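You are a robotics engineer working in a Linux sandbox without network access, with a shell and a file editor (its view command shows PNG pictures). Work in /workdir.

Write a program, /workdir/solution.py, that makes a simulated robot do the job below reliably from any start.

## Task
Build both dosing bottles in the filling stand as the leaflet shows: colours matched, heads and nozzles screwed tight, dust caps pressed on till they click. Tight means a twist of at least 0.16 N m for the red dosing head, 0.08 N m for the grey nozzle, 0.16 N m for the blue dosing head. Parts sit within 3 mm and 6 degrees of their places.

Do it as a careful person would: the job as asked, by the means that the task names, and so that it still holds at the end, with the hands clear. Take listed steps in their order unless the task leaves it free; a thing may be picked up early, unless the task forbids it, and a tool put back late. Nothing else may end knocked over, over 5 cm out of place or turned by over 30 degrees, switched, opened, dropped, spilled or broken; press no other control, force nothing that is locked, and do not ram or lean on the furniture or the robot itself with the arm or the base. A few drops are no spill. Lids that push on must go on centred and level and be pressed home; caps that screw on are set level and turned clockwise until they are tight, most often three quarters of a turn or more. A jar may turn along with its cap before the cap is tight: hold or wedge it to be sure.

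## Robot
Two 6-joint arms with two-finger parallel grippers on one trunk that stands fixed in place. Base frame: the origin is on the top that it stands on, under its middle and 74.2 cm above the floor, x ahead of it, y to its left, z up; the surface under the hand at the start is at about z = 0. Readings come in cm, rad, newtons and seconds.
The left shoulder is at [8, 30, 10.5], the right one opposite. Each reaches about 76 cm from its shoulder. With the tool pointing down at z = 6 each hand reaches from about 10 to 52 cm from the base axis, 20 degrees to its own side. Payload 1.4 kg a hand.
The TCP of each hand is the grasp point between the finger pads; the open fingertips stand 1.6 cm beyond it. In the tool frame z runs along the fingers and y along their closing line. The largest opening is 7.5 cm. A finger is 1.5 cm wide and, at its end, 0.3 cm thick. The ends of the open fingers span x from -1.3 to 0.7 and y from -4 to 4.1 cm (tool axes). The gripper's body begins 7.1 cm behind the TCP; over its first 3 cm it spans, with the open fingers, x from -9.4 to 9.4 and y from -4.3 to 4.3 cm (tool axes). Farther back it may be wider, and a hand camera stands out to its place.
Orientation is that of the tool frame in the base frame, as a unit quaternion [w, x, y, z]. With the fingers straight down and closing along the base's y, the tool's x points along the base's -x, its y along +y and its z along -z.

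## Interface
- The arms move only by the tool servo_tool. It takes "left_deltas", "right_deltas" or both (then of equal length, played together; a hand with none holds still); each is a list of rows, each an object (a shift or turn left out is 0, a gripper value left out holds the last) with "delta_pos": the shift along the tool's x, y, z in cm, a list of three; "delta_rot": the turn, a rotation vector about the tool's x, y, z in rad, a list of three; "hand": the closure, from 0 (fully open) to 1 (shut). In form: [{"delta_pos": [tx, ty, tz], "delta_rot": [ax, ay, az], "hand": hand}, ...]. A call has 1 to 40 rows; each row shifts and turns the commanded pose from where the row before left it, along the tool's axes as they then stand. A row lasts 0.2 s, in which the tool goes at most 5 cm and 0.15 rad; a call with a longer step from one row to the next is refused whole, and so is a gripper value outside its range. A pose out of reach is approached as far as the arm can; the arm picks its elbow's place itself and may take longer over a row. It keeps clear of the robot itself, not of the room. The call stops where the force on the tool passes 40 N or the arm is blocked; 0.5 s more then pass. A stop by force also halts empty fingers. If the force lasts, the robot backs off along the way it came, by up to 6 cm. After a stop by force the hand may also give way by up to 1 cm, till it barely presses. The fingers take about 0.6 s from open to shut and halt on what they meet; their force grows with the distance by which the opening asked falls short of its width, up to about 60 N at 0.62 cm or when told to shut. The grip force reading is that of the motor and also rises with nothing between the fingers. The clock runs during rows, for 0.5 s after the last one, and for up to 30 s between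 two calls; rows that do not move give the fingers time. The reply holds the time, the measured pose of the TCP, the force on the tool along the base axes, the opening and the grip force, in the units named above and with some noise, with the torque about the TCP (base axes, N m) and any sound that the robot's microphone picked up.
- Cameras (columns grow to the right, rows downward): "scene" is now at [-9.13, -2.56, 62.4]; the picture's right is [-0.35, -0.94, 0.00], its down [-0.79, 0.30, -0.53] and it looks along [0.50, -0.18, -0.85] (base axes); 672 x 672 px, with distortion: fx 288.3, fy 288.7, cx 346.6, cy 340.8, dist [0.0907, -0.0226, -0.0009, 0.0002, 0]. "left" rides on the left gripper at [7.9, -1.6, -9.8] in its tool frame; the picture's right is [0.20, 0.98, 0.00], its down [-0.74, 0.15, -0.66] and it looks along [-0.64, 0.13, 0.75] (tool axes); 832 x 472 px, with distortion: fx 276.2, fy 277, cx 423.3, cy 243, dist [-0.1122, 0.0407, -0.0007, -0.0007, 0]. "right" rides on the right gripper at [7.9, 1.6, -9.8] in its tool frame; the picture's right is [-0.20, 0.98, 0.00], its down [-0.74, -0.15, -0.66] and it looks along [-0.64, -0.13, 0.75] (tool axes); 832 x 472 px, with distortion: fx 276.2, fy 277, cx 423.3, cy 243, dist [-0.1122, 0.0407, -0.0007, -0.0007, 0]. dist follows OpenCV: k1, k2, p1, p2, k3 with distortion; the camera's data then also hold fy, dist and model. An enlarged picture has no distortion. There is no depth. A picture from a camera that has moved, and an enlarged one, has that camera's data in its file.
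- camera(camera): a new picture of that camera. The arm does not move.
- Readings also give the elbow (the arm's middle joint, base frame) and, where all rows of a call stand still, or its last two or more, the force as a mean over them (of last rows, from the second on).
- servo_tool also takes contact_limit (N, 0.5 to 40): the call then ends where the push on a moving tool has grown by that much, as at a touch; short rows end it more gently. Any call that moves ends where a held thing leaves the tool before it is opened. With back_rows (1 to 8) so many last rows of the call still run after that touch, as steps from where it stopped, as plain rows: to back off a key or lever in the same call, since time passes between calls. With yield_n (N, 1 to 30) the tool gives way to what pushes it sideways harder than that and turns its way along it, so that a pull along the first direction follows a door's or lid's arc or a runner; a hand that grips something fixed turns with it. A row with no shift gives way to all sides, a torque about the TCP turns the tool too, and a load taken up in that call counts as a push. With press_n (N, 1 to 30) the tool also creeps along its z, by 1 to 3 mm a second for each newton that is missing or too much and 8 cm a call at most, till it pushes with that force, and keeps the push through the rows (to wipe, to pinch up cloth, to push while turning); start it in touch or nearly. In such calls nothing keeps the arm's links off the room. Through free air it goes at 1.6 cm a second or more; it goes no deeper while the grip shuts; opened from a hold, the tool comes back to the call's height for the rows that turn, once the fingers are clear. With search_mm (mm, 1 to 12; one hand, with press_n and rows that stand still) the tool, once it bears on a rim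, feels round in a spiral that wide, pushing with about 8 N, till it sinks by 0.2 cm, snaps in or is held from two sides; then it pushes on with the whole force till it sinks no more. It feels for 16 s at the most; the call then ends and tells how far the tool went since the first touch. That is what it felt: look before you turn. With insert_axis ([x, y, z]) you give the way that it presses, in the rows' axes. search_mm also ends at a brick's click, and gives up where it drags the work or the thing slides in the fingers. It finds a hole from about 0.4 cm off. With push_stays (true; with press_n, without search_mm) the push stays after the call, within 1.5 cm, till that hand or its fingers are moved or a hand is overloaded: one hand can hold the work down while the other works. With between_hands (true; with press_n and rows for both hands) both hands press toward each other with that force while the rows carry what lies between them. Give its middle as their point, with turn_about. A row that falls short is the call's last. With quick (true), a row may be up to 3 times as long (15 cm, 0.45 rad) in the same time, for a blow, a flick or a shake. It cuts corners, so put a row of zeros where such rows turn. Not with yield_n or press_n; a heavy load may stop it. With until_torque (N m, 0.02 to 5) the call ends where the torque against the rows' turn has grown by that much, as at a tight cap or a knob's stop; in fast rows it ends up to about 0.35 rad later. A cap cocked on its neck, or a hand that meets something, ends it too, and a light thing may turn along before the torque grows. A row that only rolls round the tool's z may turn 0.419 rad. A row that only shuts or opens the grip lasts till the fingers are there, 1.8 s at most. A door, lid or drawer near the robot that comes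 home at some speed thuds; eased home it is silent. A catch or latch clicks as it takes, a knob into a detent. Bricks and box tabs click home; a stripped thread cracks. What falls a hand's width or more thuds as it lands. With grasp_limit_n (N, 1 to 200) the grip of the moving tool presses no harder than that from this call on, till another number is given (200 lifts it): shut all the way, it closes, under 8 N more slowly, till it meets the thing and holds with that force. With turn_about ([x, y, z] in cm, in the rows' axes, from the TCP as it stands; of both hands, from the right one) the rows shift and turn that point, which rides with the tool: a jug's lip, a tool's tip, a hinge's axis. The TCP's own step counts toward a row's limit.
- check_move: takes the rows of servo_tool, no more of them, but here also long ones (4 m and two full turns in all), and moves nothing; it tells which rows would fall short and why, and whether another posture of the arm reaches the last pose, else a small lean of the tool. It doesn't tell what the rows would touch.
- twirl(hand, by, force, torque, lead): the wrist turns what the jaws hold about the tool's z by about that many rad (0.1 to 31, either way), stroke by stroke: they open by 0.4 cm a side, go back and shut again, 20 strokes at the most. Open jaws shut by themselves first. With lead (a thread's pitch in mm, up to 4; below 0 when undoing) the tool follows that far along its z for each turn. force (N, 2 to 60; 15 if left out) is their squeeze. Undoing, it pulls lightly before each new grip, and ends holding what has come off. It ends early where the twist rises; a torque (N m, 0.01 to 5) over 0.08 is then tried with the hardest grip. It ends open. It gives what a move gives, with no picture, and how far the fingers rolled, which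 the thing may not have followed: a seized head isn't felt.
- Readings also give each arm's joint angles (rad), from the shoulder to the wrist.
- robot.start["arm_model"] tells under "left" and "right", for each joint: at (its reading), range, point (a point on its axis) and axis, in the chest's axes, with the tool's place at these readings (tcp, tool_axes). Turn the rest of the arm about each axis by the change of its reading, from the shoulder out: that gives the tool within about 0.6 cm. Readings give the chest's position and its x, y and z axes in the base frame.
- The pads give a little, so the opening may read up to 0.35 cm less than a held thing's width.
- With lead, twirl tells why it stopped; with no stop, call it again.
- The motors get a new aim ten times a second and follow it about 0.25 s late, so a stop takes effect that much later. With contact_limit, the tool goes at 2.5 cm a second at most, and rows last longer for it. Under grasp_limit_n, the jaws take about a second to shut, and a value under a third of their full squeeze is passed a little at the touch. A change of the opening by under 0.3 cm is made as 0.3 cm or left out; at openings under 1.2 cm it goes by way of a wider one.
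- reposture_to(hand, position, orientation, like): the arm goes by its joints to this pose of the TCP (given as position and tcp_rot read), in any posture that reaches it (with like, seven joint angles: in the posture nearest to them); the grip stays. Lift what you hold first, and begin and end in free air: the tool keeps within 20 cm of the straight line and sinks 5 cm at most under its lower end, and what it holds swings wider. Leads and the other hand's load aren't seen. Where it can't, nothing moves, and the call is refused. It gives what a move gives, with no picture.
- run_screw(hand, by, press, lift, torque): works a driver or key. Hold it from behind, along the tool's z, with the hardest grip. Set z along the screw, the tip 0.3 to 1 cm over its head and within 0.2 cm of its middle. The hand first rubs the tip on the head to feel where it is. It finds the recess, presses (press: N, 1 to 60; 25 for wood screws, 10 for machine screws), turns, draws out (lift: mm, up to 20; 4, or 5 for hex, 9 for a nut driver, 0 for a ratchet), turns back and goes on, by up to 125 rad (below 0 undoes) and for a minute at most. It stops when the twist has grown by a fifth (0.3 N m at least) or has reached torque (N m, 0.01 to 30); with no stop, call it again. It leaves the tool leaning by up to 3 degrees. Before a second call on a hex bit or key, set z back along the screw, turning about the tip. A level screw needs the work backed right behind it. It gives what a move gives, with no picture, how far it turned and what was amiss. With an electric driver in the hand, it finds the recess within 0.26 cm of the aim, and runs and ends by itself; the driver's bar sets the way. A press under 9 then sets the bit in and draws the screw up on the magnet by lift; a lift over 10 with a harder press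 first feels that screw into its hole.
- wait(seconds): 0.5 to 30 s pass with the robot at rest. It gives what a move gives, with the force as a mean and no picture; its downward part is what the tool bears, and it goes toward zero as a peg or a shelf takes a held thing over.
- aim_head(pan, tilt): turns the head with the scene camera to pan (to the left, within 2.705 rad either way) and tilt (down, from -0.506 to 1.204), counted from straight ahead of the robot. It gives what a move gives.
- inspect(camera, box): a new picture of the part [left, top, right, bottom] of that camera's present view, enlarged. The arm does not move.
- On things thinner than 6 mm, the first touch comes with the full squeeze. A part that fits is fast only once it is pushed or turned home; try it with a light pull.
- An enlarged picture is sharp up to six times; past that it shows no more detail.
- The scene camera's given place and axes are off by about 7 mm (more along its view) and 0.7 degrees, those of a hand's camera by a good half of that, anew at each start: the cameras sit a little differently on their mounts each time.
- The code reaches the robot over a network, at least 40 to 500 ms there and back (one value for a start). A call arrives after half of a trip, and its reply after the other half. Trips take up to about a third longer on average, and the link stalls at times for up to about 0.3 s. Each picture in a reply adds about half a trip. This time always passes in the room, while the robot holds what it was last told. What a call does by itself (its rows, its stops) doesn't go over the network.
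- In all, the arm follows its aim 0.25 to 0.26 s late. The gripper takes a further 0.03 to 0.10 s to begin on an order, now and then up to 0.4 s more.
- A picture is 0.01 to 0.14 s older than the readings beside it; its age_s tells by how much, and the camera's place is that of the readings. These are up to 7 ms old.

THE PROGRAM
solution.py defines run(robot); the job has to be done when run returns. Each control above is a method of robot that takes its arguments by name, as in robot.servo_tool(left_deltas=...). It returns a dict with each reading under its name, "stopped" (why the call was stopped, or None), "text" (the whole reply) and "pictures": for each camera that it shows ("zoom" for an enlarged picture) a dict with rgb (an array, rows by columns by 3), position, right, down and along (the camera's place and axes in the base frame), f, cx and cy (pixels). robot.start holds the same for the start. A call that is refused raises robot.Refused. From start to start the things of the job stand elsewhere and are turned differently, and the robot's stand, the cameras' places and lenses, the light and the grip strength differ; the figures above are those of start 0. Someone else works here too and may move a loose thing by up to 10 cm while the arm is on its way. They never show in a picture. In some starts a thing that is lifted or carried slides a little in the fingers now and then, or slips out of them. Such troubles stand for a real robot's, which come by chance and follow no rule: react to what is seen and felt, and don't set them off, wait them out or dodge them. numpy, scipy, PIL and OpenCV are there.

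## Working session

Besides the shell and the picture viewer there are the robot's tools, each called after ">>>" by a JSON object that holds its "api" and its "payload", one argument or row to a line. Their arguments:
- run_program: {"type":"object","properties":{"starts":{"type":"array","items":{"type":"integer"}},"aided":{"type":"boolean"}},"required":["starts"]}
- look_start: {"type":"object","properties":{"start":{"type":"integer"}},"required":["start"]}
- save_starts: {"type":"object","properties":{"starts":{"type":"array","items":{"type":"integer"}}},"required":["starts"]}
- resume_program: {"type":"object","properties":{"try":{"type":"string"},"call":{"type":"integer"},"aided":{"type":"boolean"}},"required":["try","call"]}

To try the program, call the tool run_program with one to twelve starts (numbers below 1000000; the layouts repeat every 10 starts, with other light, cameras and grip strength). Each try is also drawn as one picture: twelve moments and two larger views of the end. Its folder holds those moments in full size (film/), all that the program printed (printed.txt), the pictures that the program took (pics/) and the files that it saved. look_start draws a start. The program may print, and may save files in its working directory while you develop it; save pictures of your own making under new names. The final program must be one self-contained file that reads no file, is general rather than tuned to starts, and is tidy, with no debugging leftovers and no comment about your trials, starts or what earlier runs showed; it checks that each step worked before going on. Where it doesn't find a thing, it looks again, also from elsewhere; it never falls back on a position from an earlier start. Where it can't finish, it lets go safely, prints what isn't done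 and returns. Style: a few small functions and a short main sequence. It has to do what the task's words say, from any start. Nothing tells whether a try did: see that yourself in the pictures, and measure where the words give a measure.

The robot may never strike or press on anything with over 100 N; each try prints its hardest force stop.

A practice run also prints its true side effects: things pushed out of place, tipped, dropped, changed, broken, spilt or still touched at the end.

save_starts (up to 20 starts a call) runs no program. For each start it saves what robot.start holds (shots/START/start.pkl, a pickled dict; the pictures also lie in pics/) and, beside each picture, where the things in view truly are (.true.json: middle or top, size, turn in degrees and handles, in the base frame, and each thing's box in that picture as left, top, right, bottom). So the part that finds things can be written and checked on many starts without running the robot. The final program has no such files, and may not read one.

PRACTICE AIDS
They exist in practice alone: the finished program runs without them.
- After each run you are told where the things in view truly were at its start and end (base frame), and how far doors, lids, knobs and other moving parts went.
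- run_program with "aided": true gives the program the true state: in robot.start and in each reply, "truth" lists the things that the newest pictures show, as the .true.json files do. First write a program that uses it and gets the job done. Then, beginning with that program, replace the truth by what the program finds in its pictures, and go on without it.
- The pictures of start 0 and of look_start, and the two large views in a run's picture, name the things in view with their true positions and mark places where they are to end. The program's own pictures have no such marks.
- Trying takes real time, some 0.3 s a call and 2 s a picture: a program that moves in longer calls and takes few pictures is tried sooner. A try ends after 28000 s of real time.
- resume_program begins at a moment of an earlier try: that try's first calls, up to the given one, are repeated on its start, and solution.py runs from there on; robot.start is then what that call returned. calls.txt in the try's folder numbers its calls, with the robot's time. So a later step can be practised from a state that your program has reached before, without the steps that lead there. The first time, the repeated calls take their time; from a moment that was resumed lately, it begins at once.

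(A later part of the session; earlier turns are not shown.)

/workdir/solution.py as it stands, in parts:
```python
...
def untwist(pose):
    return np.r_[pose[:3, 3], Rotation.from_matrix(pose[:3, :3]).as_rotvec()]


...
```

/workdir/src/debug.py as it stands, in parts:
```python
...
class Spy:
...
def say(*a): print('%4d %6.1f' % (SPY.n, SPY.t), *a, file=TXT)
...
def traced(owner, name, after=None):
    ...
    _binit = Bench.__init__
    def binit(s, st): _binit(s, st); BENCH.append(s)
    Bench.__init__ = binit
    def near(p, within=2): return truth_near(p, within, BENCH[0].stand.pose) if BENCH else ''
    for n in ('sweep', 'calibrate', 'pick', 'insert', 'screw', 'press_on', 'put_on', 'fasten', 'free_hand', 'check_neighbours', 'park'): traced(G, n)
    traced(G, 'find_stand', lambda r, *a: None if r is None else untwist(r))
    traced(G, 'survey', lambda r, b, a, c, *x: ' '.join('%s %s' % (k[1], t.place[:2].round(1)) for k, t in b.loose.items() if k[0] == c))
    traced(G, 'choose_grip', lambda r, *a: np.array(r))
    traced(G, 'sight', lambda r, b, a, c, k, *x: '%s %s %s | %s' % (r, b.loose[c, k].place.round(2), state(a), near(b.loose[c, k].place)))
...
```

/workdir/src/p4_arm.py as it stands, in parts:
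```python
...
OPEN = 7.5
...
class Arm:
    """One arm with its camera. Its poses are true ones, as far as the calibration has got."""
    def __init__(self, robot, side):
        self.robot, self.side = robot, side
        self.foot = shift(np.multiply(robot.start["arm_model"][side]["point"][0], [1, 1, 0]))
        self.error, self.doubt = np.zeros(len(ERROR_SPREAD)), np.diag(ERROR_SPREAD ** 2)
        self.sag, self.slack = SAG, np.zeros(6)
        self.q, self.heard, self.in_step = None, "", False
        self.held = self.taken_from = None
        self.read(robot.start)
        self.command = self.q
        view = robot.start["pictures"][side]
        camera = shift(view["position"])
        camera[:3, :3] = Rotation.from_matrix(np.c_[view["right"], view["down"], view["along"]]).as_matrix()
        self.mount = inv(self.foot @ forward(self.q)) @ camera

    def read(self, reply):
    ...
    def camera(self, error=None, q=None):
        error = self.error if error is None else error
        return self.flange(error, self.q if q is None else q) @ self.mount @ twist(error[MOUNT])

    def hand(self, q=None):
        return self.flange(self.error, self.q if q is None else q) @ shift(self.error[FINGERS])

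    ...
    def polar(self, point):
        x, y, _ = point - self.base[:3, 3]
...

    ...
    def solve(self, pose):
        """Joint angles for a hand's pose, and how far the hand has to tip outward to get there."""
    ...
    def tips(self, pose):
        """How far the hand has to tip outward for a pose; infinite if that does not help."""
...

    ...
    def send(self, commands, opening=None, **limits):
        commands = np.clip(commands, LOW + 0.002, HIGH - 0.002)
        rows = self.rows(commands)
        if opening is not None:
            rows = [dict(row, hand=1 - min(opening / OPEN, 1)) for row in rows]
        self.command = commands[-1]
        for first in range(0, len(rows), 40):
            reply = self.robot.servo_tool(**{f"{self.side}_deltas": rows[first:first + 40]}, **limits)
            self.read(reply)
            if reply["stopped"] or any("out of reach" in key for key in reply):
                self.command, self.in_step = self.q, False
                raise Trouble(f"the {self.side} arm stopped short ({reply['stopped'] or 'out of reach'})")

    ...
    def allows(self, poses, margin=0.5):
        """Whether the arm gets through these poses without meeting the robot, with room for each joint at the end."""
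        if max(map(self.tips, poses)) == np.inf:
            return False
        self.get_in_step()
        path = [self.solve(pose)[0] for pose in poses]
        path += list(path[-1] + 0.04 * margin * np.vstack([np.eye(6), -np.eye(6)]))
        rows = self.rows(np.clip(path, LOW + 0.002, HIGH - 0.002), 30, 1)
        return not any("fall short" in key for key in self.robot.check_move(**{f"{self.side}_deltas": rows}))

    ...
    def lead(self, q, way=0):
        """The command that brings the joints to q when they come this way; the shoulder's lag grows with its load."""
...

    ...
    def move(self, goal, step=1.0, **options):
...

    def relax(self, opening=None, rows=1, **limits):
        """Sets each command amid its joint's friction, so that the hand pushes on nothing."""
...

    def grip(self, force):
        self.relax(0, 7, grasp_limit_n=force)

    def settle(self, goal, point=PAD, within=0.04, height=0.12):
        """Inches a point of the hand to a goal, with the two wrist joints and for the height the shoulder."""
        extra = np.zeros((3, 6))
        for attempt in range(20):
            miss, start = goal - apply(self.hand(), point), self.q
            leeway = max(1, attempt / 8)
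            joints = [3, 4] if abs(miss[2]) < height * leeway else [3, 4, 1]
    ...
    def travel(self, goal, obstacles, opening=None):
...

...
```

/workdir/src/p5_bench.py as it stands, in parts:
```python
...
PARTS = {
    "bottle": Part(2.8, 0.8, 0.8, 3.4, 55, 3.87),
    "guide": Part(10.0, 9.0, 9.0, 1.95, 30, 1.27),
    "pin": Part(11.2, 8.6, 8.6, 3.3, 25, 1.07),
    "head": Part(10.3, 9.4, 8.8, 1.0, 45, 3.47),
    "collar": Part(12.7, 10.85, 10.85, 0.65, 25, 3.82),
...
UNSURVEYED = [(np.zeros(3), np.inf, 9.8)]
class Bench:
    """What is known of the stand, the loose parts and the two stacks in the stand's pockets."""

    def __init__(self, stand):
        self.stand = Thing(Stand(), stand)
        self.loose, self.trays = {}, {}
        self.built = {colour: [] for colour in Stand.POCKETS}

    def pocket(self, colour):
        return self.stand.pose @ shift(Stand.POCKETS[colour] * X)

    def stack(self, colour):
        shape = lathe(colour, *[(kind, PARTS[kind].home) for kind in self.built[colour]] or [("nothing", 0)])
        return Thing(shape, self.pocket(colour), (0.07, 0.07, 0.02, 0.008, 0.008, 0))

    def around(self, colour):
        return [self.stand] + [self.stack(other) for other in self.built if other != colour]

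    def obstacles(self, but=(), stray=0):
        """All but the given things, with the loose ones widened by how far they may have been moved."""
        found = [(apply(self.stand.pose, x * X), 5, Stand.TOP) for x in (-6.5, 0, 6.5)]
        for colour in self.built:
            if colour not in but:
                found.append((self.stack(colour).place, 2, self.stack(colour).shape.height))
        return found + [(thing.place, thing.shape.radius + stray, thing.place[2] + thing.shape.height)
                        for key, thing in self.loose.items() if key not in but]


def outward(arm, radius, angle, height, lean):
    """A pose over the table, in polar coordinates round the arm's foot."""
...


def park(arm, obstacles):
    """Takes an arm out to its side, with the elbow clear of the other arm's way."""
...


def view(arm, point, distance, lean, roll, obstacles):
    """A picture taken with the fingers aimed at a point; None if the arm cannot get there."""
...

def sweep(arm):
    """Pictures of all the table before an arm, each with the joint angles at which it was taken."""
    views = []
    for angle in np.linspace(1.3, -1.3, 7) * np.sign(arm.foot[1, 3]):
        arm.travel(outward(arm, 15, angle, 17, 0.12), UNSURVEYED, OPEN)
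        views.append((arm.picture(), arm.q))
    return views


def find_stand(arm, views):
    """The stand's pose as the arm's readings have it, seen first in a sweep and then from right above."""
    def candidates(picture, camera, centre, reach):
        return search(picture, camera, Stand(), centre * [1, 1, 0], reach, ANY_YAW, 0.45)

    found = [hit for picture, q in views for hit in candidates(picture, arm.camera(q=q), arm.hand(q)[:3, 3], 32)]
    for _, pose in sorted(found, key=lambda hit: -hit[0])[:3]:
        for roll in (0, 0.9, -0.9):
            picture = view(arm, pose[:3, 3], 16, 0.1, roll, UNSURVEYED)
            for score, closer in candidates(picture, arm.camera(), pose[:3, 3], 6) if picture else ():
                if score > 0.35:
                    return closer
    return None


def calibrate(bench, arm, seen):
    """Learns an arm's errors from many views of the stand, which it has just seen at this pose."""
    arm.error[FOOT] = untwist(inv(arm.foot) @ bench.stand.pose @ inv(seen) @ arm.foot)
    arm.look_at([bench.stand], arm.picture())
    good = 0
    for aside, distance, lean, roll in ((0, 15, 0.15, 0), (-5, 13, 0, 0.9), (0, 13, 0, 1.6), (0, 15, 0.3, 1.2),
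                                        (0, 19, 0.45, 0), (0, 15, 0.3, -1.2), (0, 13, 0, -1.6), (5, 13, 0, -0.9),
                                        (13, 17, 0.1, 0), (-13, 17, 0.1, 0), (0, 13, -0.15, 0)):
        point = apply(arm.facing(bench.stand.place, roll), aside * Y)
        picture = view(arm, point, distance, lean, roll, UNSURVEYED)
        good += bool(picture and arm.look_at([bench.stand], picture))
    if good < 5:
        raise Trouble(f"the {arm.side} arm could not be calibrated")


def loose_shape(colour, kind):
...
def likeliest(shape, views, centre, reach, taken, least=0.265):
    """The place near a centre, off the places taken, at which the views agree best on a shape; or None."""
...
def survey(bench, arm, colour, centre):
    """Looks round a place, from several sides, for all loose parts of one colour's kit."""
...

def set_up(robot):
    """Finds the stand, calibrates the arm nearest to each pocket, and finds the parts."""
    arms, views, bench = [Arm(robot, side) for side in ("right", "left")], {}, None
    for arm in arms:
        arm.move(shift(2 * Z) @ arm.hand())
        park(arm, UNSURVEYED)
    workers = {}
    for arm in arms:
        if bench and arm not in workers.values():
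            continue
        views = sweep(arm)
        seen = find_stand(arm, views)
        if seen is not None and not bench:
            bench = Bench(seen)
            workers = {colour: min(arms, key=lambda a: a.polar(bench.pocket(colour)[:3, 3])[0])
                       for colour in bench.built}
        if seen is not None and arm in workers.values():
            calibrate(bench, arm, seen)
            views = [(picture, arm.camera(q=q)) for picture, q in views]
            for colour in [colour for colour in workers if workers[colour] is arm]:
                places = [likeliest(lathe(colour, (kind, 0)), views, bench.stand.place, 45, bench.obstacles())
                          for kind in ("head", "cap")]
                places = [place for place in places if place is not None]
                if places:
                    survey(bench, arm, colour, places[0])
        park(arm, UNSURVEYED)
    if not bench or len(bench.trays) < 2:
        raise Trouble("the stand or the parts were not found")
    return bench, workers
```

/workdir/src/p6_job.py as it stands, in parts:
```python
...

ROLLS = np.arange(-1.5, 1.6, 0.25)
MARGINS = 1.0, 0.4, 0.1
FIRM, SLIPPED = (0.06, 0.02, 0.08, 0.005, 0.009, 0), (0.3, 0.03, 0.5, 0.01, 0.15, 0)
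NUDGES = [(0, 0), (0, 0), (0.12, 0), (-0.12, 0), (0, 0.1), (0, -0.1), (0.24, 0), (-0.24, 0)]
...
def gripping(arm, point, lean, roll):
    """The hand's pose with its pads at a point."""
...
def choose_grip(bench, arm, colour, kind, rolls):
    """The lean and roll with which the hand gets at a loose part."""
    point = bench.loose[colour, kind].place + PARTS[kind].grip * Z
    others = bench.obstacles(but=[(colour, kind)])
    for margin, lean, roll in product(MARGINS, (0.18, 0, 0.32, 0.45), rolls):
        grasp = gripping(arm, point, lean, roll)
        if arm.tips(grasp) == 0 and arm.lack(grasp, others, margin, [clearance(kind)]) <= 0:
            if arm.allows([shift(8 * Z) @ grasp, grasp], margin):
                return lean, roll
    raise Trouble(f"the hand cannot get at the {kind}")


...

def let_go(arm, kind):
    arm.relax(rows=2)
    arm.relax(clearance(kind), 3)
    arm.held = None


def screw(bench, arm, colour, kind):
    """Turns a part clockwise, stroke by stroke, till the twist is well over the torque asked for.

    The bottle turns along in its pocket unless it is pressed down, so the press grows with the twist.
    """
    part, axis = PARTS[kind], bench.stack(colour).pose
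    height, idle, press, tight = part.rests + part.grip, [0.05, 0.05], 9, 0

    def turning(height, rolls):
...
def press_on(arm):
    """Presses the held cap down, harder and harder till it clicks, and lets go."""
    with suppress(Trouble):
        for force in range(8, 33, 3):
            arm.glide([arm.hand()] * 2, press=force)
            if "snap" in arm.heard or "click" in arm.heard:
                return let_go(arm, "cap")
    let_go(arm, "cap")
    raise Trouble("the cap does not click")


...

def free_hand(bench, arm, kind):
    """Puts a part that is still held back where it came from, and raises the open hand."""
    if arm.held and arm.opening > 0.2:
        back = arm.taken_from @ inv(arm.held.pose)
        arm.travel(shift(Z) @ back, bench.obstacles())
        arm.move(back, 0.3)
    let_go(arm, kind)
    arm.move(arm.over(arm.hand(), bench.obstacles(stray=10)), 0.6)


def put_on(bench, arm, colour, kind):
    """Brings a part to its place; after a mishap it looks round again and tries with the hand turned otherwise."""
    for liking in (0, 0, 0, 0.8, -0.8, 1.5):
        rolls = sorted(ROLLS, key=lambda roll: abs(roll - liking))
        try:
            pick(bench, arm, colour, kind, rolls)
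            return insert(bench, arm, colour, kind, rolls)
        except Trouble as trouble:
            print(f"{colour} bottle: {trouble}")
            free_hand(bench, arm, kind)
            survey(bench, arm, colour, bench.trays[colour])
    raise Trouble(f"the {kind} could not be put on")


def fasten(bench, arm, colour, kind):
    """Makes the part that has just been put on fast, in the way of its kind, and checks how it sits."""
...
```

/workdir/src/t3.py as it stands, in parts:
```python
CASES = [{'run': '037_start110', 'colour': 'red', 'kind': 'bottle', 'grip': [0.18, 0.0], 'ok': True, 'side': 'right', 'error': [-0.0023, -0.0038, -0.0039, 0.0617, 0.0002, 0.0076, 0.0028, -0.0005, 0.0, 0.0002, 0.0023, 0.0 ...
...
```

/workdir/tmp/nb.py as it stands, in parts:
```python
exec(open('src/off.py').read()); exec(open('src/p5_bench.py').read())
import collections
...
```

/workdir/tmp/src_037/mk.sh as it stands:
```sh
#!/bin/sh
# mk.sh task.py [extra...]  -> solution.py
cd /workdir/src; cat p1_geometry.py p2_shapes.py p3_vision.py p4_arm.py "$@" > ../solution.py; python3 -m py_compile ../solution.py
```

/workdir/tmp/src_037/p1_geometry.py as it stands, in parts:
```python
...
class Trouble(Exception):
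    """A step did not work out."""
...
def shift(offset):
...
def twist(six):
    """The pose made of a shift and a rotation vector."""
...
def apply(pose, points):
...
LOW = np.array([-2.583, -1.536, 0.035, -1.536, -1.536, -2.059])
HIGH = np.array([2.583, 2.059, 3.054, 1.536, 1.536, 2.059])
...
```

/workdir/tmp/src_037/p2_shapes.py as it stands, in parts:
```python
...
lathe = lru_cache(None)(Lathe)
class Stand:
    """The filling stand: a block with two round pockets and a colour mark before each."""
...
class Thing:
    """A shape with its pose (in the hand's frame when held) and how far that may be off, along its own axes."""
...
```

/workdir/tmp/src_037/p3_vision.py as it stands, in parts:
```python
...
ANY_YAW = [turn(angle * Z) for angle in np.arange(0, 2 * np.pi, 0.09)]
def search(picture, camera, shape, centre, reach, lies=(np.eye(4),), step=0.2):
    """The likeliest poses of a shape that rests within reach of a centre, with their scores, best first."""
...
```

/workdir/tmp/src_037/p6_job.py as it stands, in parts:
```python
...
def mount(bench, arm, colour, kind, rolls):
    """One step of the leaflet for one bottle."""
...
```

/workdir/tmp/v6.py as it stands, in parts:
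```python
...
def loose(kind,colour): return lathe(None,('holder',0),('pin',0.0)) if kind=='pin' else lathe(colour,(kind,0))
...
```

```bash
cd /workdir && cat runs/039_start130/room.txt; grep "out of reach" runs/038_start1[34]0/log.txt | grep call | cut -c1-220; grep choose_grip runs/038_start1[34]0/log.txt | tail -22 | grep -A7 -B1 "0.32"
```

```text
037_start110 red bottle [18.6 18.1] [0.18, 0.0] True 1.0
037_start110 red guide [11.3  5.6] [0.18, 0.0] True 1.5
037_start110 blue guide [ 17.4 -42.4] [0.18, -0.25] True 1.5
037_start110 red collar [11.5 18.1] [0.45, 0.75] True 0.4
037_start110 red nozzle [11.2 -0.2] [0.18, -0.75] True 0.6
037_start110 blue nozzle [ 17.2 -36.5] [0.18, -0.5] True 0.8
037_start111 blue guide [ 14.2 -21.6] [0.18, -0.5] True 1.5
037_start111 blue collar [ 13.5 -33.4] [0.0, -0.5] True 0.4
037_start111 blue nozzle [ 14.5 -15.5] [0.18, -0.25] True 1.5
037_start111 blue cap [ 13.8 -27.4] [0.0, -0.5] True 1.0
037_start115 red guide [12.1 -3.8] [0.18, 0.0] True 1.0
037_start115 red cap [11.8  2.3] [0.18, 0.0] True 0.4
037_start118 red nozzle [ 15.4 -18.7] [0.18, -0.5] True 1.5
037_start120 red bottle [18.6 19.3] [0.18, 0.0] True 1.0
037_start120 red guide [11.   6.8] [0.18, 0.0] True 1.5
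037_start120 blue guide [ 16.  -41.6] [0.18, -0.25] True 1.5
037_start120 red collar [11.4 19.1] [0.45, 0.75] True 0.4
037_start120 red nozzle [10.7  0.9] [0.18, -0.75] True 0.6
037_start120 blue nozzle [ 16.1 -35.6] [0.18, -0.5] True 0.8
038_start130 red bottle [17.4 18.6] [0.18, 0.0] True 1.0
038_start130 red guide [10.5  5.9] [0.18, 0.0] True 1.5
038_start130 blue guide [ 17.8 -42.1] [0.18, -0.25] True 1.5
038_start130 red collar [10.5 18.3] [0.32, 0.75] False 0.4
038_start130 red collar [10.5 18. ] [0.32, 0.5] False 0
038_start131 blue collar [ 12.2 -33.8] [0.0, -0.5] True 0.4
038_start131 blue nozzle [ 13.4 -15.9] [0.18, -0.25] True 1.5
038_start131 blue cap [ 12.6 -27.9] [0.0, -0.5] True 1.0
038_start135 red guide [12.8 -3.9] [0.18, 0.0] True 1.0
038_start135 red cap [12.9  2.4] [0.18, 0.0] True 0.4
038_start138 red nozzle [ 16.  -19.3] [0.18, -0.5] True 1.5
038_start140 red bottle [18.  18.6] [0.18, 0.0] True 1.0
038_start140 red guide [10.9  5.9] [0.18, 0.0] True 1.5
038_start140 blue guide [ 17.8 -42.2] [0.18, -0.25] True 1.5
038_start140 red collar [11.1 18.3] [0.32, 0.75] False 0.4
   lean 0.00 -1.0 -1.0 -1.0 -1.0 -2.0 -2.0 -2.0 -2.0 -2.0 -1.0 -1.0 -1.0 -1.0
   lean 0.18 -1.0 -1.0 -1.0 -1.0 -1.0 -1.0 -1.0 -1.0 -1.0 -1.0 -1.0 -1.0 -1.0
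   lean 0.32 -1.0 -1.0 -1.0 -1.0 -1.0 -1.0 -1.0 -1.0 -1.0  0.4 -1.0 -1.0 -1.0
   lean 0.45 -1.0 -1.0 -1.0 -1.0 -1.0 -1.0 -1.0 -1.0  0.2  0.4 -1.0 -1.0 -1.0
   lean 0.60 -1.0 -1.0 -1.0 -1.0 -1.0 -1.0 -1.0 -1.0  0.6  0.8  0.2 -1.0 -1.0
038_start141 blue guide [ 14.4 -20.6] [0.18, -0.5] True 1.5
038_start141 blue collar [ 13.4 -32.4] [0.0, -0.5] True 0.4
   lean 0.00 -1.0 -1.0 -1.0  0.2  0.4 -1.0 -1.0 -1.0 -1.0 -1.0 -1.0 -1.0 -1.0
   lean 0.18 -1.0 -1.0 -1.0 -1.0  0.2 -1.0 -1.0 -1.0 -1.0 -1.0 -1.0 -1.0 -1.0
   lean 0.32 -1.0 -1.0 -1.0 -1.0 -1.0 -1.0 -1.0 -1.0 -1.0 -1.0 -1.0 -1.0 -1.0
   lean 0.45 -1.0 -1.0 -1.0 -1.0 -1.0 -1.0 -1.0 -1.0 -1.0 -1.0 -1.0 -1.0 -1.0
   lean 0.60 -2.0 -1.0 -1.0 -1.0 -1.0 -1.0 -1.0 -1.0 -1.0 -1.0 -1.0 -1.0 -2.0
038_start141 blue nozzle [ 14.9 -14.5] [0.18, -0.25] True 1.5
038_start141 blue cap [ 13.9 -26.5] [0.0, -0.5] True 1.0
037_start111 red pin [25.5 32.3] [0.18, 0.0] True 1.5
037_start111 red collar [18.7 38.3] [0.18, 0.5] True 1.5
037_start111 red nozzle [18.8 20.3] [0.18, 0.25] True 1.0
037_start111 red cap [18.7 32.2] [0.18, 0.5] True 1.5
038_start131 red pin [25.1 31.8] [0.18, 0.0] True 1.5
038_start131 red collar [18.5 37.8] [0.18, 0.5] True 1.5
038_start131 red nozzle [18.1 19.8] [0.18, 0.25] True 1.0
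038_start131 red cap [18.4 31.8] [0.18, 0.5] True 1.5
038_start141 red pin [27.2 32.9] [0.18, 0.0] True 1.5
038_start141 red collar [20.3 39. ] [0.18, 0.5] True 1.0
038_start141 red nozzle [19.8 21. ] [0.18, 0.25] True 1.0
038_start141 red cap [20.2 33. ] [0.18, 0.5] True 1.5
runs/038_start130/log.txt:   !! call 554 right hand out of reach, approached as far as the arm can row 6 (row 6: the arm would meet the robot's body; short by 0.3 cm and 0.017 rad)
runs/038_start130/log.txt:   !! call 594 right hand out of reach, approached as far as the arm can row 6 (row 6: the arm would meet the robot's body; short by 0.6 cm and 0.0 rad)
runs/038_start130/log.txt:   !! call 634 right hand out of reach, approached as far as the arm can row 5 (row 5: the arm would meet the robot's body; short by 0.5 cm and 0.0 rad)
runs/038_start130/log.txt:   !! call 670 right hand out of reach, approached as far as the arm can row 7 (row 7: the arm would meet the robot's body; short by 1.8 cm and 0.017 rad)
runs/038_start130/log.txt:   !! call 710 right hand out of reach, approached as far as the arm can row 6 (row 6: the arm would meet the robot's body; short by 0.5 cm and 0.0 rad)
runs/038_start130/log.txt:   !! call 746 right hand out of reach, approached as far as the arm can row 7 (row 7: the arm would meet the robot's body; short by 0.4 cm and 0.017 rad)
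runs/038_start140/log.txt:   !! call 593 right hand out of reach, approached as far as the arm can row 7 (row 7: the arm would meet the robot's body; short by 1.4 cm and 0.017 rad)
runs/038_start140/log.txt:   !! call 634 right hand out of reach, approached as far as the arm can row 7 (row 7: the arm would meet the robot's body; short by 0.5 cm and 0.0 rad)
runs/038_start140/log.txt:   !! call 678 right hand out of reach, approached as far as the arm can row 3 (row 3: the arm would meet the robot's body; short by 0.4 cm and 0.0 rad)
runs/038_start140/log.txt:   !! call 714 right hand out of reach, approached as far as the arm can row 7 (row 7: the arm would meet the robot's body; short by 0.4 cm and 0.0 rad)
runs/038_start140/log.txt:   !! call 755 right hand out of reach, approached as far as the arm can row 6 (row 6: the arm would meet the robot's body; short by 0.4 cm and 0.0 rad)
runs/038_start140/log.txt:   !! call 791 right hand out of reach, approached as far as the arm can row 8 (row 8: the arm would meet the robot's body; short by 0.5 cm and 0.0 rad)
runs/038_start130/log.txt: 426  725.9    choose_grip [ 0.18 -0.25]
runs/038_start130/log.txt: 547  933.8    choose_grip [0.32 0.75]
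runs/038_start130/log.txt: 588  988.9    choose_grip [0.32 0.5 ]
runs/038_start130/log.txt: 628 1037.8    choose_grip [0.32 0.5 ]
runs/038_start130/log.txt: 664 1086.2    choose_grip [0.32 0.75]
runs/038_start130/log.txt: 704 1135.4    choose_grip [0.32 0.5 ]
runs/038_start130/log.txt: 740 1184.4    choose_grip [0.32 0.75]
runs/038_start140/log.txt: 123  224.8    choose_grip [0.18 0.  ]
runs/038_start140/log.txt: 161  281.0    choose_grip [0.18 0.  ]
runs/038_start140/log.txt: 200  337.9    choose_grip [0.18 0.  ]
runs/038_start140/log.txt: 238  384.7    choose_grip [ 0.18 -0.25]
runs/038_start140/log.txt: 270  431.6    choose_grip [0.18 0.  ]
runs/038_start140/log.txt: 304  476.3    choose_grip [0.18 0.  ]
runs/038_start140/log.txt: 336  522.3    choose_grip [0.18 0.  ]
runs/038_start140/log.txt: 449  736.3    choose_grip [ 0.18 -0.25]
runs/038_start140/log.txt: 586  908.6    choose_grip [0.32 0.75]
runs/038_start140/log.txt: 628  966.6    choose_grip [0.32 0.75]
runs/038_start140/log.txt: 669 1013.3    choose_grip [0.32 0.75]
runs/038_start140/log.txt: 708 1063.4    choose_grip [0.32 0.75]
runs/038_start140/log.txt: 749 1108.9    choose_grip [0.32 0.75]
runs/038_start140/log.txt: 785 1155.6    choose_grip [0.32 0.75]
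```

```bash
cd /workdir && cat tmp/cases.txt > src/t3.py; cat >> src/t3.py <<'E'
def ok(arm, q, m, lead):
    path = [q + lead] + list(q + lead + 0.04 * m * np.vstack([np.eye(6), -np.eye(6)]))
    rows = arm.rows(np.clip(path, LOW + 0.002, HIGH - 0.002), 30, 1)
    return not any("fall short" in key for key in arm.robot.check_move(**{f"{arm.side}_deltas": rows}))
def room(arm, c, lean, roll, up, use):
    grasp = gripping(arm, np.array(c['place']) + (PARTS[c['kind']].grip + up) * Z, lean, roll)
    if arm.tips(grasp) != 0: return -2
    q = arm.solve(grasp)[0]; lead = use * (arm.lead(q, np.sign(q - arm.solve(shift(Z) @ grasp)[0])) - q)
    M = [-1, 0, 0.2, 0.4, 0.6, 0.8, 1.0, 1.5, 2]; lo, hi = 0, 8
    while hi - lo > 1:
        mid = (lo + hi) // 2
        if ok(arm, q, M[mid], lead): lo = mid
        else: hi = mid
    return M[lo]
def run(robot):
    arms = {s: Arm(robot, s) for s in ('right', 'left')}
    for arm in arms.values(): arm.move(shift(2 * Z) @ arm.hand()); park(arm, UNSURVEYED)
    out = open('room.txt', 'w', buffering=1)
    arm = arms['right']
    arm.travel(outward(arm, 18, 0.6, 15, 0.18), UNSURVEYED)
    for c in CASES:
        key = c['run'][-1] + c['colour'] + c['kind']
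        if key not in ('0redcollar', '1bluecollar', '5redcap', '0rednozzle'): continue
        arm.error = np.array(c['error'])
        print(c['run'], key, np.round(c['place'][:2], 1), c['grip'], c['ok'], [[room(arm, c, *c['grip'], up, use) for up in (0, 2, 4, 7)] for use in (0, 1)], file=out)
        if c['run'] == '038_start140' and key == '0redcollar':
            for lean in (0.38, 0.45, 0.52, 0.6): print('   lean %.2f' % lean, ' '.join('%4.1f/%4.1f' % (room(arm, c, lean, roll, 0, 1), room(arm, c, lean, roll, 3, 1)) for roll in (0.375, 0.5, 0.625, 0.75, 0.875)), file=out)
        if c['run'] == '038_start141' and key == '1bluecollar':
            for lean in (-0.25, -0.12, 0, 0.09): print('   lean %.2f' % lean, ' '.join('%4.1f/%4.1f' % (room(arm, c, lean, roll, 0, 1), room(arm, c, lean, roll, 3, 1)) for roll in (-0.875, -0.75, -0.625, -0.5, -0.375)), file=out)
E
sh src/mk.sh p5_bench.py p6_job.py t3.py
```

```text
(no output)
```

>>> {"api": "run_program", "payload": {
  "starts": [130],
  "aided": true
}}

```text
start 130: the program ran to its end; ended at 174 s after 538 calls; force stops 0; side effects: none; picture: runs/040_start130/film.png
truly, at the start (base frame, cm): filling stand middle [23.2, -17.7, 1.4], turned -76.0 degrees; iron oxide bottle middle [17.3, 16.9, 5.0], turned -91.0 degrees; pin guide middle [10.5, 4.9, 1.5], turned -91.0 degrees; dosing pin middle [17.4, 10.9, 3.0], turned -91.0 degrees; hanger collar middle [10.7, 16.9, 0.8], turned -91.0 degrees; cobalt oxide bottle middle [23.9, -55.3, 5.0], turned -88.0 degrees; pin guide middle [16.9, -43.6, 1.5], turned -88.0 degrees; dosing pin middle [23.9, -49.4, 3.0], turned -88.0 degrees; hanger collar middle [17.3, -55.6, 0.8], turned -88.0 degrees; red dosing head middle [17.1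, -1.1, 3.1], turned 89.0 degrees; grey nozzle middle [10.5, -1.1, 1.7], turned 89.0 degrees; red dust cap middle [10.6, 10.9, 2.5], turned 89.0 degrees; blue dosing head middle [23.3, -37.4, 3.1], turned 92.0 degrees; grey nozzle middle [16.7, -37.6, 1.7], turned 92.0 degrees; blue dust cap middle [17.1, -49.6, 2.5], turned 92.0 degrees; towel middle [32.5, 38.2, 1.7], its own corners [[28.6, 30.9, 0.1], [24.9, 40.5, 0.1], [29.6, 52.8, 0.1], [45.9, 35.1, 0.1]], 34% lying open
truly, at the end (base frame, cm): filling stand middle [23.2, -17.7, 1.4], turned -76.0 degrees; iron oxide bottle middle [17.3, 16.9, 5.0], turned -91.0 degrees; pin guide middle [10.5, 4.9, 1.5], turned -91.0 degrees; dosing pin middle [17.4, 10.9, 3.0], turned -91.0 degrees; hanger collar middle [10.7, 16.9, 0.8], turned -91.0 degrees; cobalt oxide bottle middle [23.9, -55.3, 5.0], turned -88.0 degrees; pin guide middle [16.9, -43.6, 1.5], turned -88.0 degrees; dosing pin middle [23.9, -49.4, 3.0], turned -88.0 degrees; red dosing head middle [17.1, -1.1, 3.1], turned 89.0 degrees; grey nozzle middle [10.5, -1.1, 1.7], turned 89.0 degrees; red dust cap middle [10.6, 10.9, 2.5], turned 89.0 degrees; blue dosing head middle [23.3, -37.4, 3.1], turned 92.0 degrees; grey nozzle middle [16.7, -37.6, 1.7], turned 92.0 degrees; blue dust cap middle [17.1, -49.6, 2.5], turned 92.0 degrees; dosing bottle leaflet middle [46.2, -27.6, 13.3], turned -73.0 degrees; beige head tray middle [20.4, -46.5, 1.0], turned -88.0 degrees
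```

```bash
cd /workdir && cat runs/040_start130/room.txt
```

```text
037_start110 0redcollar [11.5 18.1] [0.45, 0.75] True [[0.4, 0.6, 1.0, 1.5], [0.4, 0.6, 0.8, 1.5]]
037_start110 0rednozzle [11.2 -0.2] [0.18, -0.75] True [[0.6, 1.0, 1.5, 1.5], [0.4, 0.8, 1.0, 1.5]]
037_start111 1bluecollar [ 13.5 -33.4] [0.0, -0.5] True [[0.4, 1.0, 1.5, 1.5], [0.2, 0.8, 1.0, 1.5]]
037_start115 5redcap [11.8  2.3] [0.18, 0.0] True [[0.4, 0.8, 1.5, 1.5], [0, 0.6, 1.0, 1.5]]
037_start120 0redcollar [11.4 19.1] [0.45, 0.75] True [[0.6, 0.8, 1.0, 1.5], [0.4, 0.6, 0.8, 1.5]]
037_start120 0rednozzle [10.7  0.9] [0.18, -0.75] True [[0.6, 1.0, 1.5, 1.5], [0.4, 0.8, 1.0, 1.5]]
038_start130 0redcollar [10.5 18.3] [0.32, 0.75] False [[0.4, 0.6, 1.0, 1.5], [0.2, 0.4, 1.5, 1.5]]
038_start130 0redcollar [10.5 18. ] [0.32, 0.5] False [[0, 0.6, 1.5, 1.5], [-1, 0.4, 1.5, 1.5]]
038_start131 1bluecollar [ 12.2 -33.8] [0.0, -0.5] True [[0.4, 1.0, 1.5, 1.5], [0.2, 0.8, 1.0, 1.5]]
038_start135 5redcap [12.9  2.4] [0.18, 0.0] True [[0.4, 0.8, 1.5, 1.5], [0, 0.6, 1.0, 1.5]]
038_start140 0redcollar [11.1 18.3] [0.32, 0.75] False [[0.4, 0.6, 1.0, 1.5], [0.2, 0.4, 1.5, 1.5]]
   lean 0.38 -1.0/ 0.2  0.0/ 0.6  0.6/ 0.8  0.2/ 0.6  0.0/ 0.4
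   lean 0.45 -1.0/ 0.2  0.2/ 0.8  0.6/ 1.0  0.4/ 0.8  0.2/ 0.4
   lean 0.52  0.0/ 0.4  0.8/ 1.0  0.8/ 1.0  0.6/ 0.8  0.2/ 0.6
   lean 0.60  0.4/ 0.4  1.0/ 1.0  1.0/ 1.0  0.6/ 0.8  0.4/ 0.6
038_start141 1bluecollar [ 13.4 -32.4] [0.0, -0.5] True [[0.6, 1.0, 1.5, 1.5], [0.2, 0.8, 1.5, 1.5]]
   lean -0.25 -1.0/ 1.0  0.0/ 1.0  0.4/ 1.0  0.8/ 1.0  1.0/ 1.5
   lean -0.12 -1.0/ 0.6  0.0/ 1.0  0.2/ 1.0  0.4/ 1.0  0.4/ 1.5
   lean 0.00 -1.0/-1.0  0.0/ 0.6  0.0/ 1.0  0.2/ 1.0 -1.0/ 1.0
   lean 0.09 -1.0/-1.0 -1.0/-1.0  0.2/ 0.6  0.2/ 1.0 -1.0/ 1.5
```

```bash
cd /workdir && python3 - <<'E'
def edit(p):
    global s
    s=open(p).read()
def rep(a,b):
    global s
    assert s.count(a)==1,(s.count(a),a)
    s=s.replace(a,b)
p='src/p4_arm.py'; edit(p)
rep('''        path += list(path[-1] + 0.04 * margin * np.vstack([np.eye(6), -np.eye(6)]))
''','''        last = self.lead(path[-1], np.sign(path[-1] - path[-2]))
        path += list(last + 0.03 * margin * np.vstack([np.eye(6), -np.eye(6)]))
''')
open(p,'w').write(s)

p='src/p6_job.py'; edit(p)
rep('''ROLLS = np.arange(-1.5, 1.6, 0.25)
MARGINS = 1.0, 0.4, 0.1
''','''LEANS = 0.18, 0, 0.32, 0.45, 0.55, -0.12
ROLLS = np.arange(-1.5, 1.6, 0.125)
MARGINS = 1.0, 0.6, 0.3, 0.05
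''')
rep("product(MARGINS, (0.18, 0, 0.32, 0.45), rolls)","product(MARGINS, LEANS, rolls)")
rep('''            survey(bench, arm, colour, bench.trays[colour])
''','''            follow_stand(bench, arm)
            survey(bench, arm, colour, bench.trays[colour])
''')
open(p,'w').write(s)

p='src/p5_bench.py'; edit(p)
a=s.index('def sweep('); b=s.index('def find_stand(')
s=s[:a]+'''def sweep(arm, stops, height, lean):
    """Pictures of all the table before an arm, each with the joint angles at which it was taken."""
    views = []
    for angle in np.linspace(1.3, -1.3, stops) * np.sign(arm.foot[1, 3]):
        arm.travel(outward(arm, 15, angle, height, lean), UNSURVEYED, OPEN)
        views.append((arm.picture(), arm.q))
    return views


def stand_candidates(picture, camera, centre, reach):
    return search(picture, camera, Stand(), centre * [1, 1, 0], reach, ANY_YAW, 0.45)


'''+s[b:]
a=s.index('def find_stand('); b=s.index('def calibrate(')
s=s[:a]+'''def find_stand(arm, views):
    """The stand's pose as the arm's readings have it, seen first in a sweep and then from right above; or None."""
    found = [hit for picture, q in views
             for hit in stand_candidates(picture, arm.camera(q=q), arm.hand(q)[:3, 3], 32)]
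    for _, pose in sorted(found, key=lambda hit: -hit[0])[:3]:
        for roll in (0, 0.9, -0.9):
            picture = view(arm, pose[:3, 3], 16, 0.1, roll, UNSURVEYED)
            for score, closer in stand_candidates(picture, arm.camera(), pose[:3, 3], 6) if picture else ():
                if score > 0.35:
                    return closer
    return None


def follow_stand(bench, arm):
    """Looks whether the stand is still in its place, and finds it anew if it is not."""
    for roll in (0, 0.9, -0.9):
        picture = view(arm, bench.stand.place, 20, 0.35, roll, bench.obstacles(stray=10))
        if not picture:
            continue
        if arm.fit([bench.stand, *map(bench.stack, bench.built)], picture).matches[0] > 0.45:
            return
        for _, pose in stand_candidates(picture, arm.camera(), bench.stand.place, 12):
            fit = arm.fit([Thing(Stand(), pose, (0.4, 0.4, 0, 0, 0, 0.06))], picture)
            if fit.matches[0] > 0.45:
                bench.stand.pose = fit.pose(0, fit.state)
                return


'''+s[b:]
rep('''        raise Trouble(f"the {arm.side} arm could not be calibrated")
''','''        raise Trouble(f"the {arm.side} arm could not be calibrated")
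    bench.calibrated.append(arm)
''')
rep('''    def __init__(self, stand):
        self.stand = Thing(Stand(), stand)
        self.loose, self.trays = {}, {}
        self.built = {colour: [] for colour in Stand.POCKETS}
''','''    def __init__(self, stand, arms):
        self.stand = Thing(Stand(), stand)
        self.loose, self.trays, self.calibrated = {}, {}, []
        self.built = {colour: [] for colour in Stand.POCKETS}
        self.workers = {colour: min(arms, key=lambda arm: arm.polar(self.pocket(colour)[:3, 3])[0])
                        for colour in Stand.POCKETS}

    def missing(self, arm):
        """The colours that an arm is to build and whose kits have not been found yet."""
        return [colour for colour, worker in self.workers.items() if worker is arm and colour not in self.trays]
''')
rep('''"""What is known of the stand, the loose parts and the two stacks in the stand's pockets."""''',
    '''"""What is known of the stand, the loose parts and the two stacks; each is built by the arm nearest to it."""''')
a=s.index('def set_up(')
s=s[:a]+'''def find_kits(bench, arm, views):
    """Spots an arm's kits in a sweep by their coloured parts, and surveys them."""
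    views = [(picture, arm.camera(q=q)) for picture, q in views]
    for colour in bench.missing(arm):
        for kind in ("head", "cap"):
            place = likeliest(lathe(colour, (kind, 0)), views, bench.stand.place, 45, bench.obstacles())
            if place is not None:
                survey(bench, arm, colour, place)
                break


def set_up(arms):
    """Finds the stand, calibrates the arms that are needed, and finds the parts."""
    bench = None
    for arm in arms:
        arm.move(shift(2 * Z) @ arm.hand())
        park(arm, UNSURVEYED)
    for manner, arm in product([(7, 17, 0.12), (10, 14, 0.3)], arms):
        if bench and not bench.missing(arm):
            continue
        views = sweep(arm, *manner)
        seen = None if bench and arm in bench.calibrated else find_stand(arm, views)
        if seen is not None:
            bench = bench or Bench(seen, arms)
            if bench.missing(arm):
                calibrate(bench, arm, seen)
        if bench and arm in bench.calibrated:
            find_kits(bench, arm, views)
        park(arm, UNSURVEYED)
    if not bench or any(map(bench.missing, arms)):
        raise Trouble("the stand or the parts were not found")
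    return bench
'''
open(p,'w').write(s)

p='src/p6_job.py'; edit(p)
a=s.index('def run(')
s=s[:a]+'''def mount(bench, colour, kind):
    """One step of the leaflet for one bottle."""
    arm = bench.workers[colour]
    try:
        put_on(bench, arm, colour, kind)
        fasten(bench, arm, colour, kind)
    except Exception:
        withdraw(bench, arm, kind)
        raise
    bench.built[colour].append(kind)
    if len(bench.calibrated) > 1 or all(len(built) == len(PARTS) for built in bench.built.values()):
        withdraw(bench, arm, kind)


def run(robot):
    steps = list(product(PARTS, Stand.POCKETS))
    try:
        bench = set_up([Arm(robot, side) for side in ("right", "left")])
        while steps:
            kind, colour = steps[0]
            mount(bench, colour, kind)
            steps.pop(0)
    except (Trouble, robot.Refused) as trouble:
        print(f"Stopped: {trouble}. Not done:", ", ".join(f"{colour} {kind}" for kind, colour in steps))
'''
open(p,'w').write(s)
E
```

```text
(no output)
```

```bash
cd /workdir && python3 - <<'E'
def edit(p):
    global s
    s=open(p).read()
def rep(a,b,n=1):
    global s
    assert s.count(a)==n,(s.count(a),a)
    s=s.replace(a,b)
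p='src/p4_arm.py'; edit(p)
rep('''        self.q, self.heard, self.in_step = None, "", False
''','''        self.q, self.heard, self.in_step, self.gape = None, "", False, OPEN
''')
rep('''            rows = [dict(row, hand=1 - min(opening / OPEN, 1)) for row in rows]
''','''            rows = [dict(row, hand=1 - opening / OPEN) for row in rows]
            self.gape = opening or self.gape
''')
rep('''        self.relax(0, 7, grasp_limit_n=force)
''','''        self.relax(0, 7, grasp_limit_n=force)

    def release(self):
        """Stops pushing, then opens the fingers as wide as they were before the grip."""
        self.relax(rows=2)
        self.relax(self.gape, 3)
        self.held = None
''')
open(p,'w').write(s)

p='src/p6_job.py'; edit(p)
a=s.index('def let_go('); b=s.index('def screw(')
s=s[:a]+s[b:]
s=s.replace('let_go(arm, kind)','arm.release()').replace('let_go(arm, "cap")','arm.release()')
rep('def free_hand(bench, arm, kind):','def free_hand(bench, arm):')
rep('free_hand(bench, arm, kind)','free_hand(bench, arm)')
a=s.index('def mount(')
s=s[:a]+'''def run(robot):
    arms = [Arm(robot, side) for side in ("right", "left")]
    bench, steps = None, list(product(PARTS, Stand.POCKETS))
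    try:
        bench = set_up(arms)
        while steps:
            kind, colour = steps[0]
            put_on(bench, bench.workers[colour], colour, kind)
            fasten(bench, bench.workers[colour], colour, kind)
            bench.built[colour].append(kind)
            steps.pop(0)
            if len(bench.calibrated) > 1:
                park(bench.workers[colour], bench.obstacles(stray=10))
    except (Trouble, robot.Refused) as trouble:
        print(f"Stopped: {trouble}. Not done:", ", ".join(f"{colour} {kind}" for kind, colour in steps))
    for arm in bench.calibrated if bench else ():
        with suppress(Trouble, robot.Refused):
            free_hand(bench, arm)
            park(arm, bench.obstacles(stray=10))
'''
open(p,'w').write(s)
p='src/debug.py'; edit(p)
rep("def binit(s, st): _binit(s, st); BENCH.append(s)","def binit(s, *a): _binit(s, *a); BENCH.append(s)")
rep("'check_neighbours', 'park')","'park')")
rep("    traced(G, 'choose_grip'","    traced(G, 'follow_stand', lambda r, b, a: untwist(b.stand.pose))\n    traced(G, 'choose_grip'")
open(p,'w').write(s)
E
sh src/mk.sh p5_bench.py p6_job.py debug.py; grep -n "let_go\|workers" solution.py; awk 'length>120' src/p[1-6]*.py
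```

```text
808:        self.workers = {colour: min(arms, key=lambda arm: arm.polar(self.pocket(colour)[:3, 3])[0])
813:        return [colour for colour, worker in self.workers.items() if worker is arm and colour not in self.trays]
1239:            put_on(bench, bench.workers[colour], colour, kind)
1240:            fasten(bench, bench.workers[colour], colour, kind)
1244:                park(bench.workers[colour], bench.obstacles(stray=10))
```

```bash
cd /workdir && python3 - <<'E'
p='src/p6_job.py'; s=open(p).read()
a='''        arm.travel(shift(Z) @ back, bench.obstacles())
'''
assert a in s
s=s.replace(a,'''        arm.travel(shift(2 * Z) @ back, bench.obstacles())
        arm.settle(apply(arm.taken_from, 2 * Z), arm.held.place)
''')
open(p,'w').write(s)
E
cat > src/fault.py <<'E'

# ============ fault injection ============
DONE = set()
def once(*key):
    if key in DONE: return False
    DONE.add(key); say('!! INJECT', *key); return True
_fs = find_stand
def find_stand(arm, views): return None if once('no stand') else _fs(arm, views)
_po = put_on
def put_on(bench, arm, colour, kind):
    if (colour, kind) in (('red', 'guide'), ('red', 'nozzle')) and once('stand moved', kind):
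        say('true stand', untwist(bench.stand.pose)); bench.stand.pose = bench.stand.pose @ twist(np.array([3, -2.5, 0, 0, 0, 0.2]) * (1 if kind == 'guide' else -0.6))
    if (colour, kind) == ('blue', 'collar') and once('neighbour'): bench.loose[colour, 'cap'].pose = shift([8, 0, 0]) @ bench.loose[colour, 'cap'].pose
    _po(bench, arm, colour, kind)
_las = look_at_stack
def look_at_stack(bench, arm, colour, kind):
    r = _las(bench, arm, colour, kind)
    if (colour, kind) in (('blue', 'bottle'), ('red', 'pin'), ('blue', 'pin'), ('blue', 'head'), ('red', 'collar'), ('red', 'cap')) and once('put back', colour, kind): raise Trouble('injected')
    return r
_is = is_seated
def is_seated(bench, arm, colour, kind, roll):
    r = _is(bench, arm, colour, kind, roll)
    if (colour, kind) in (('red', 'head'), ('blue', 'nozzle')) and once('unseated', kind): return False
    if (colour, kind) in (('blue', 'guide'), ('blue', 'cap')) and roll > -1: return False
    return r
E
sh src/mk.sh p5_bench.py p6_job.py debug.py fault.py
```

```text
(no output)
```

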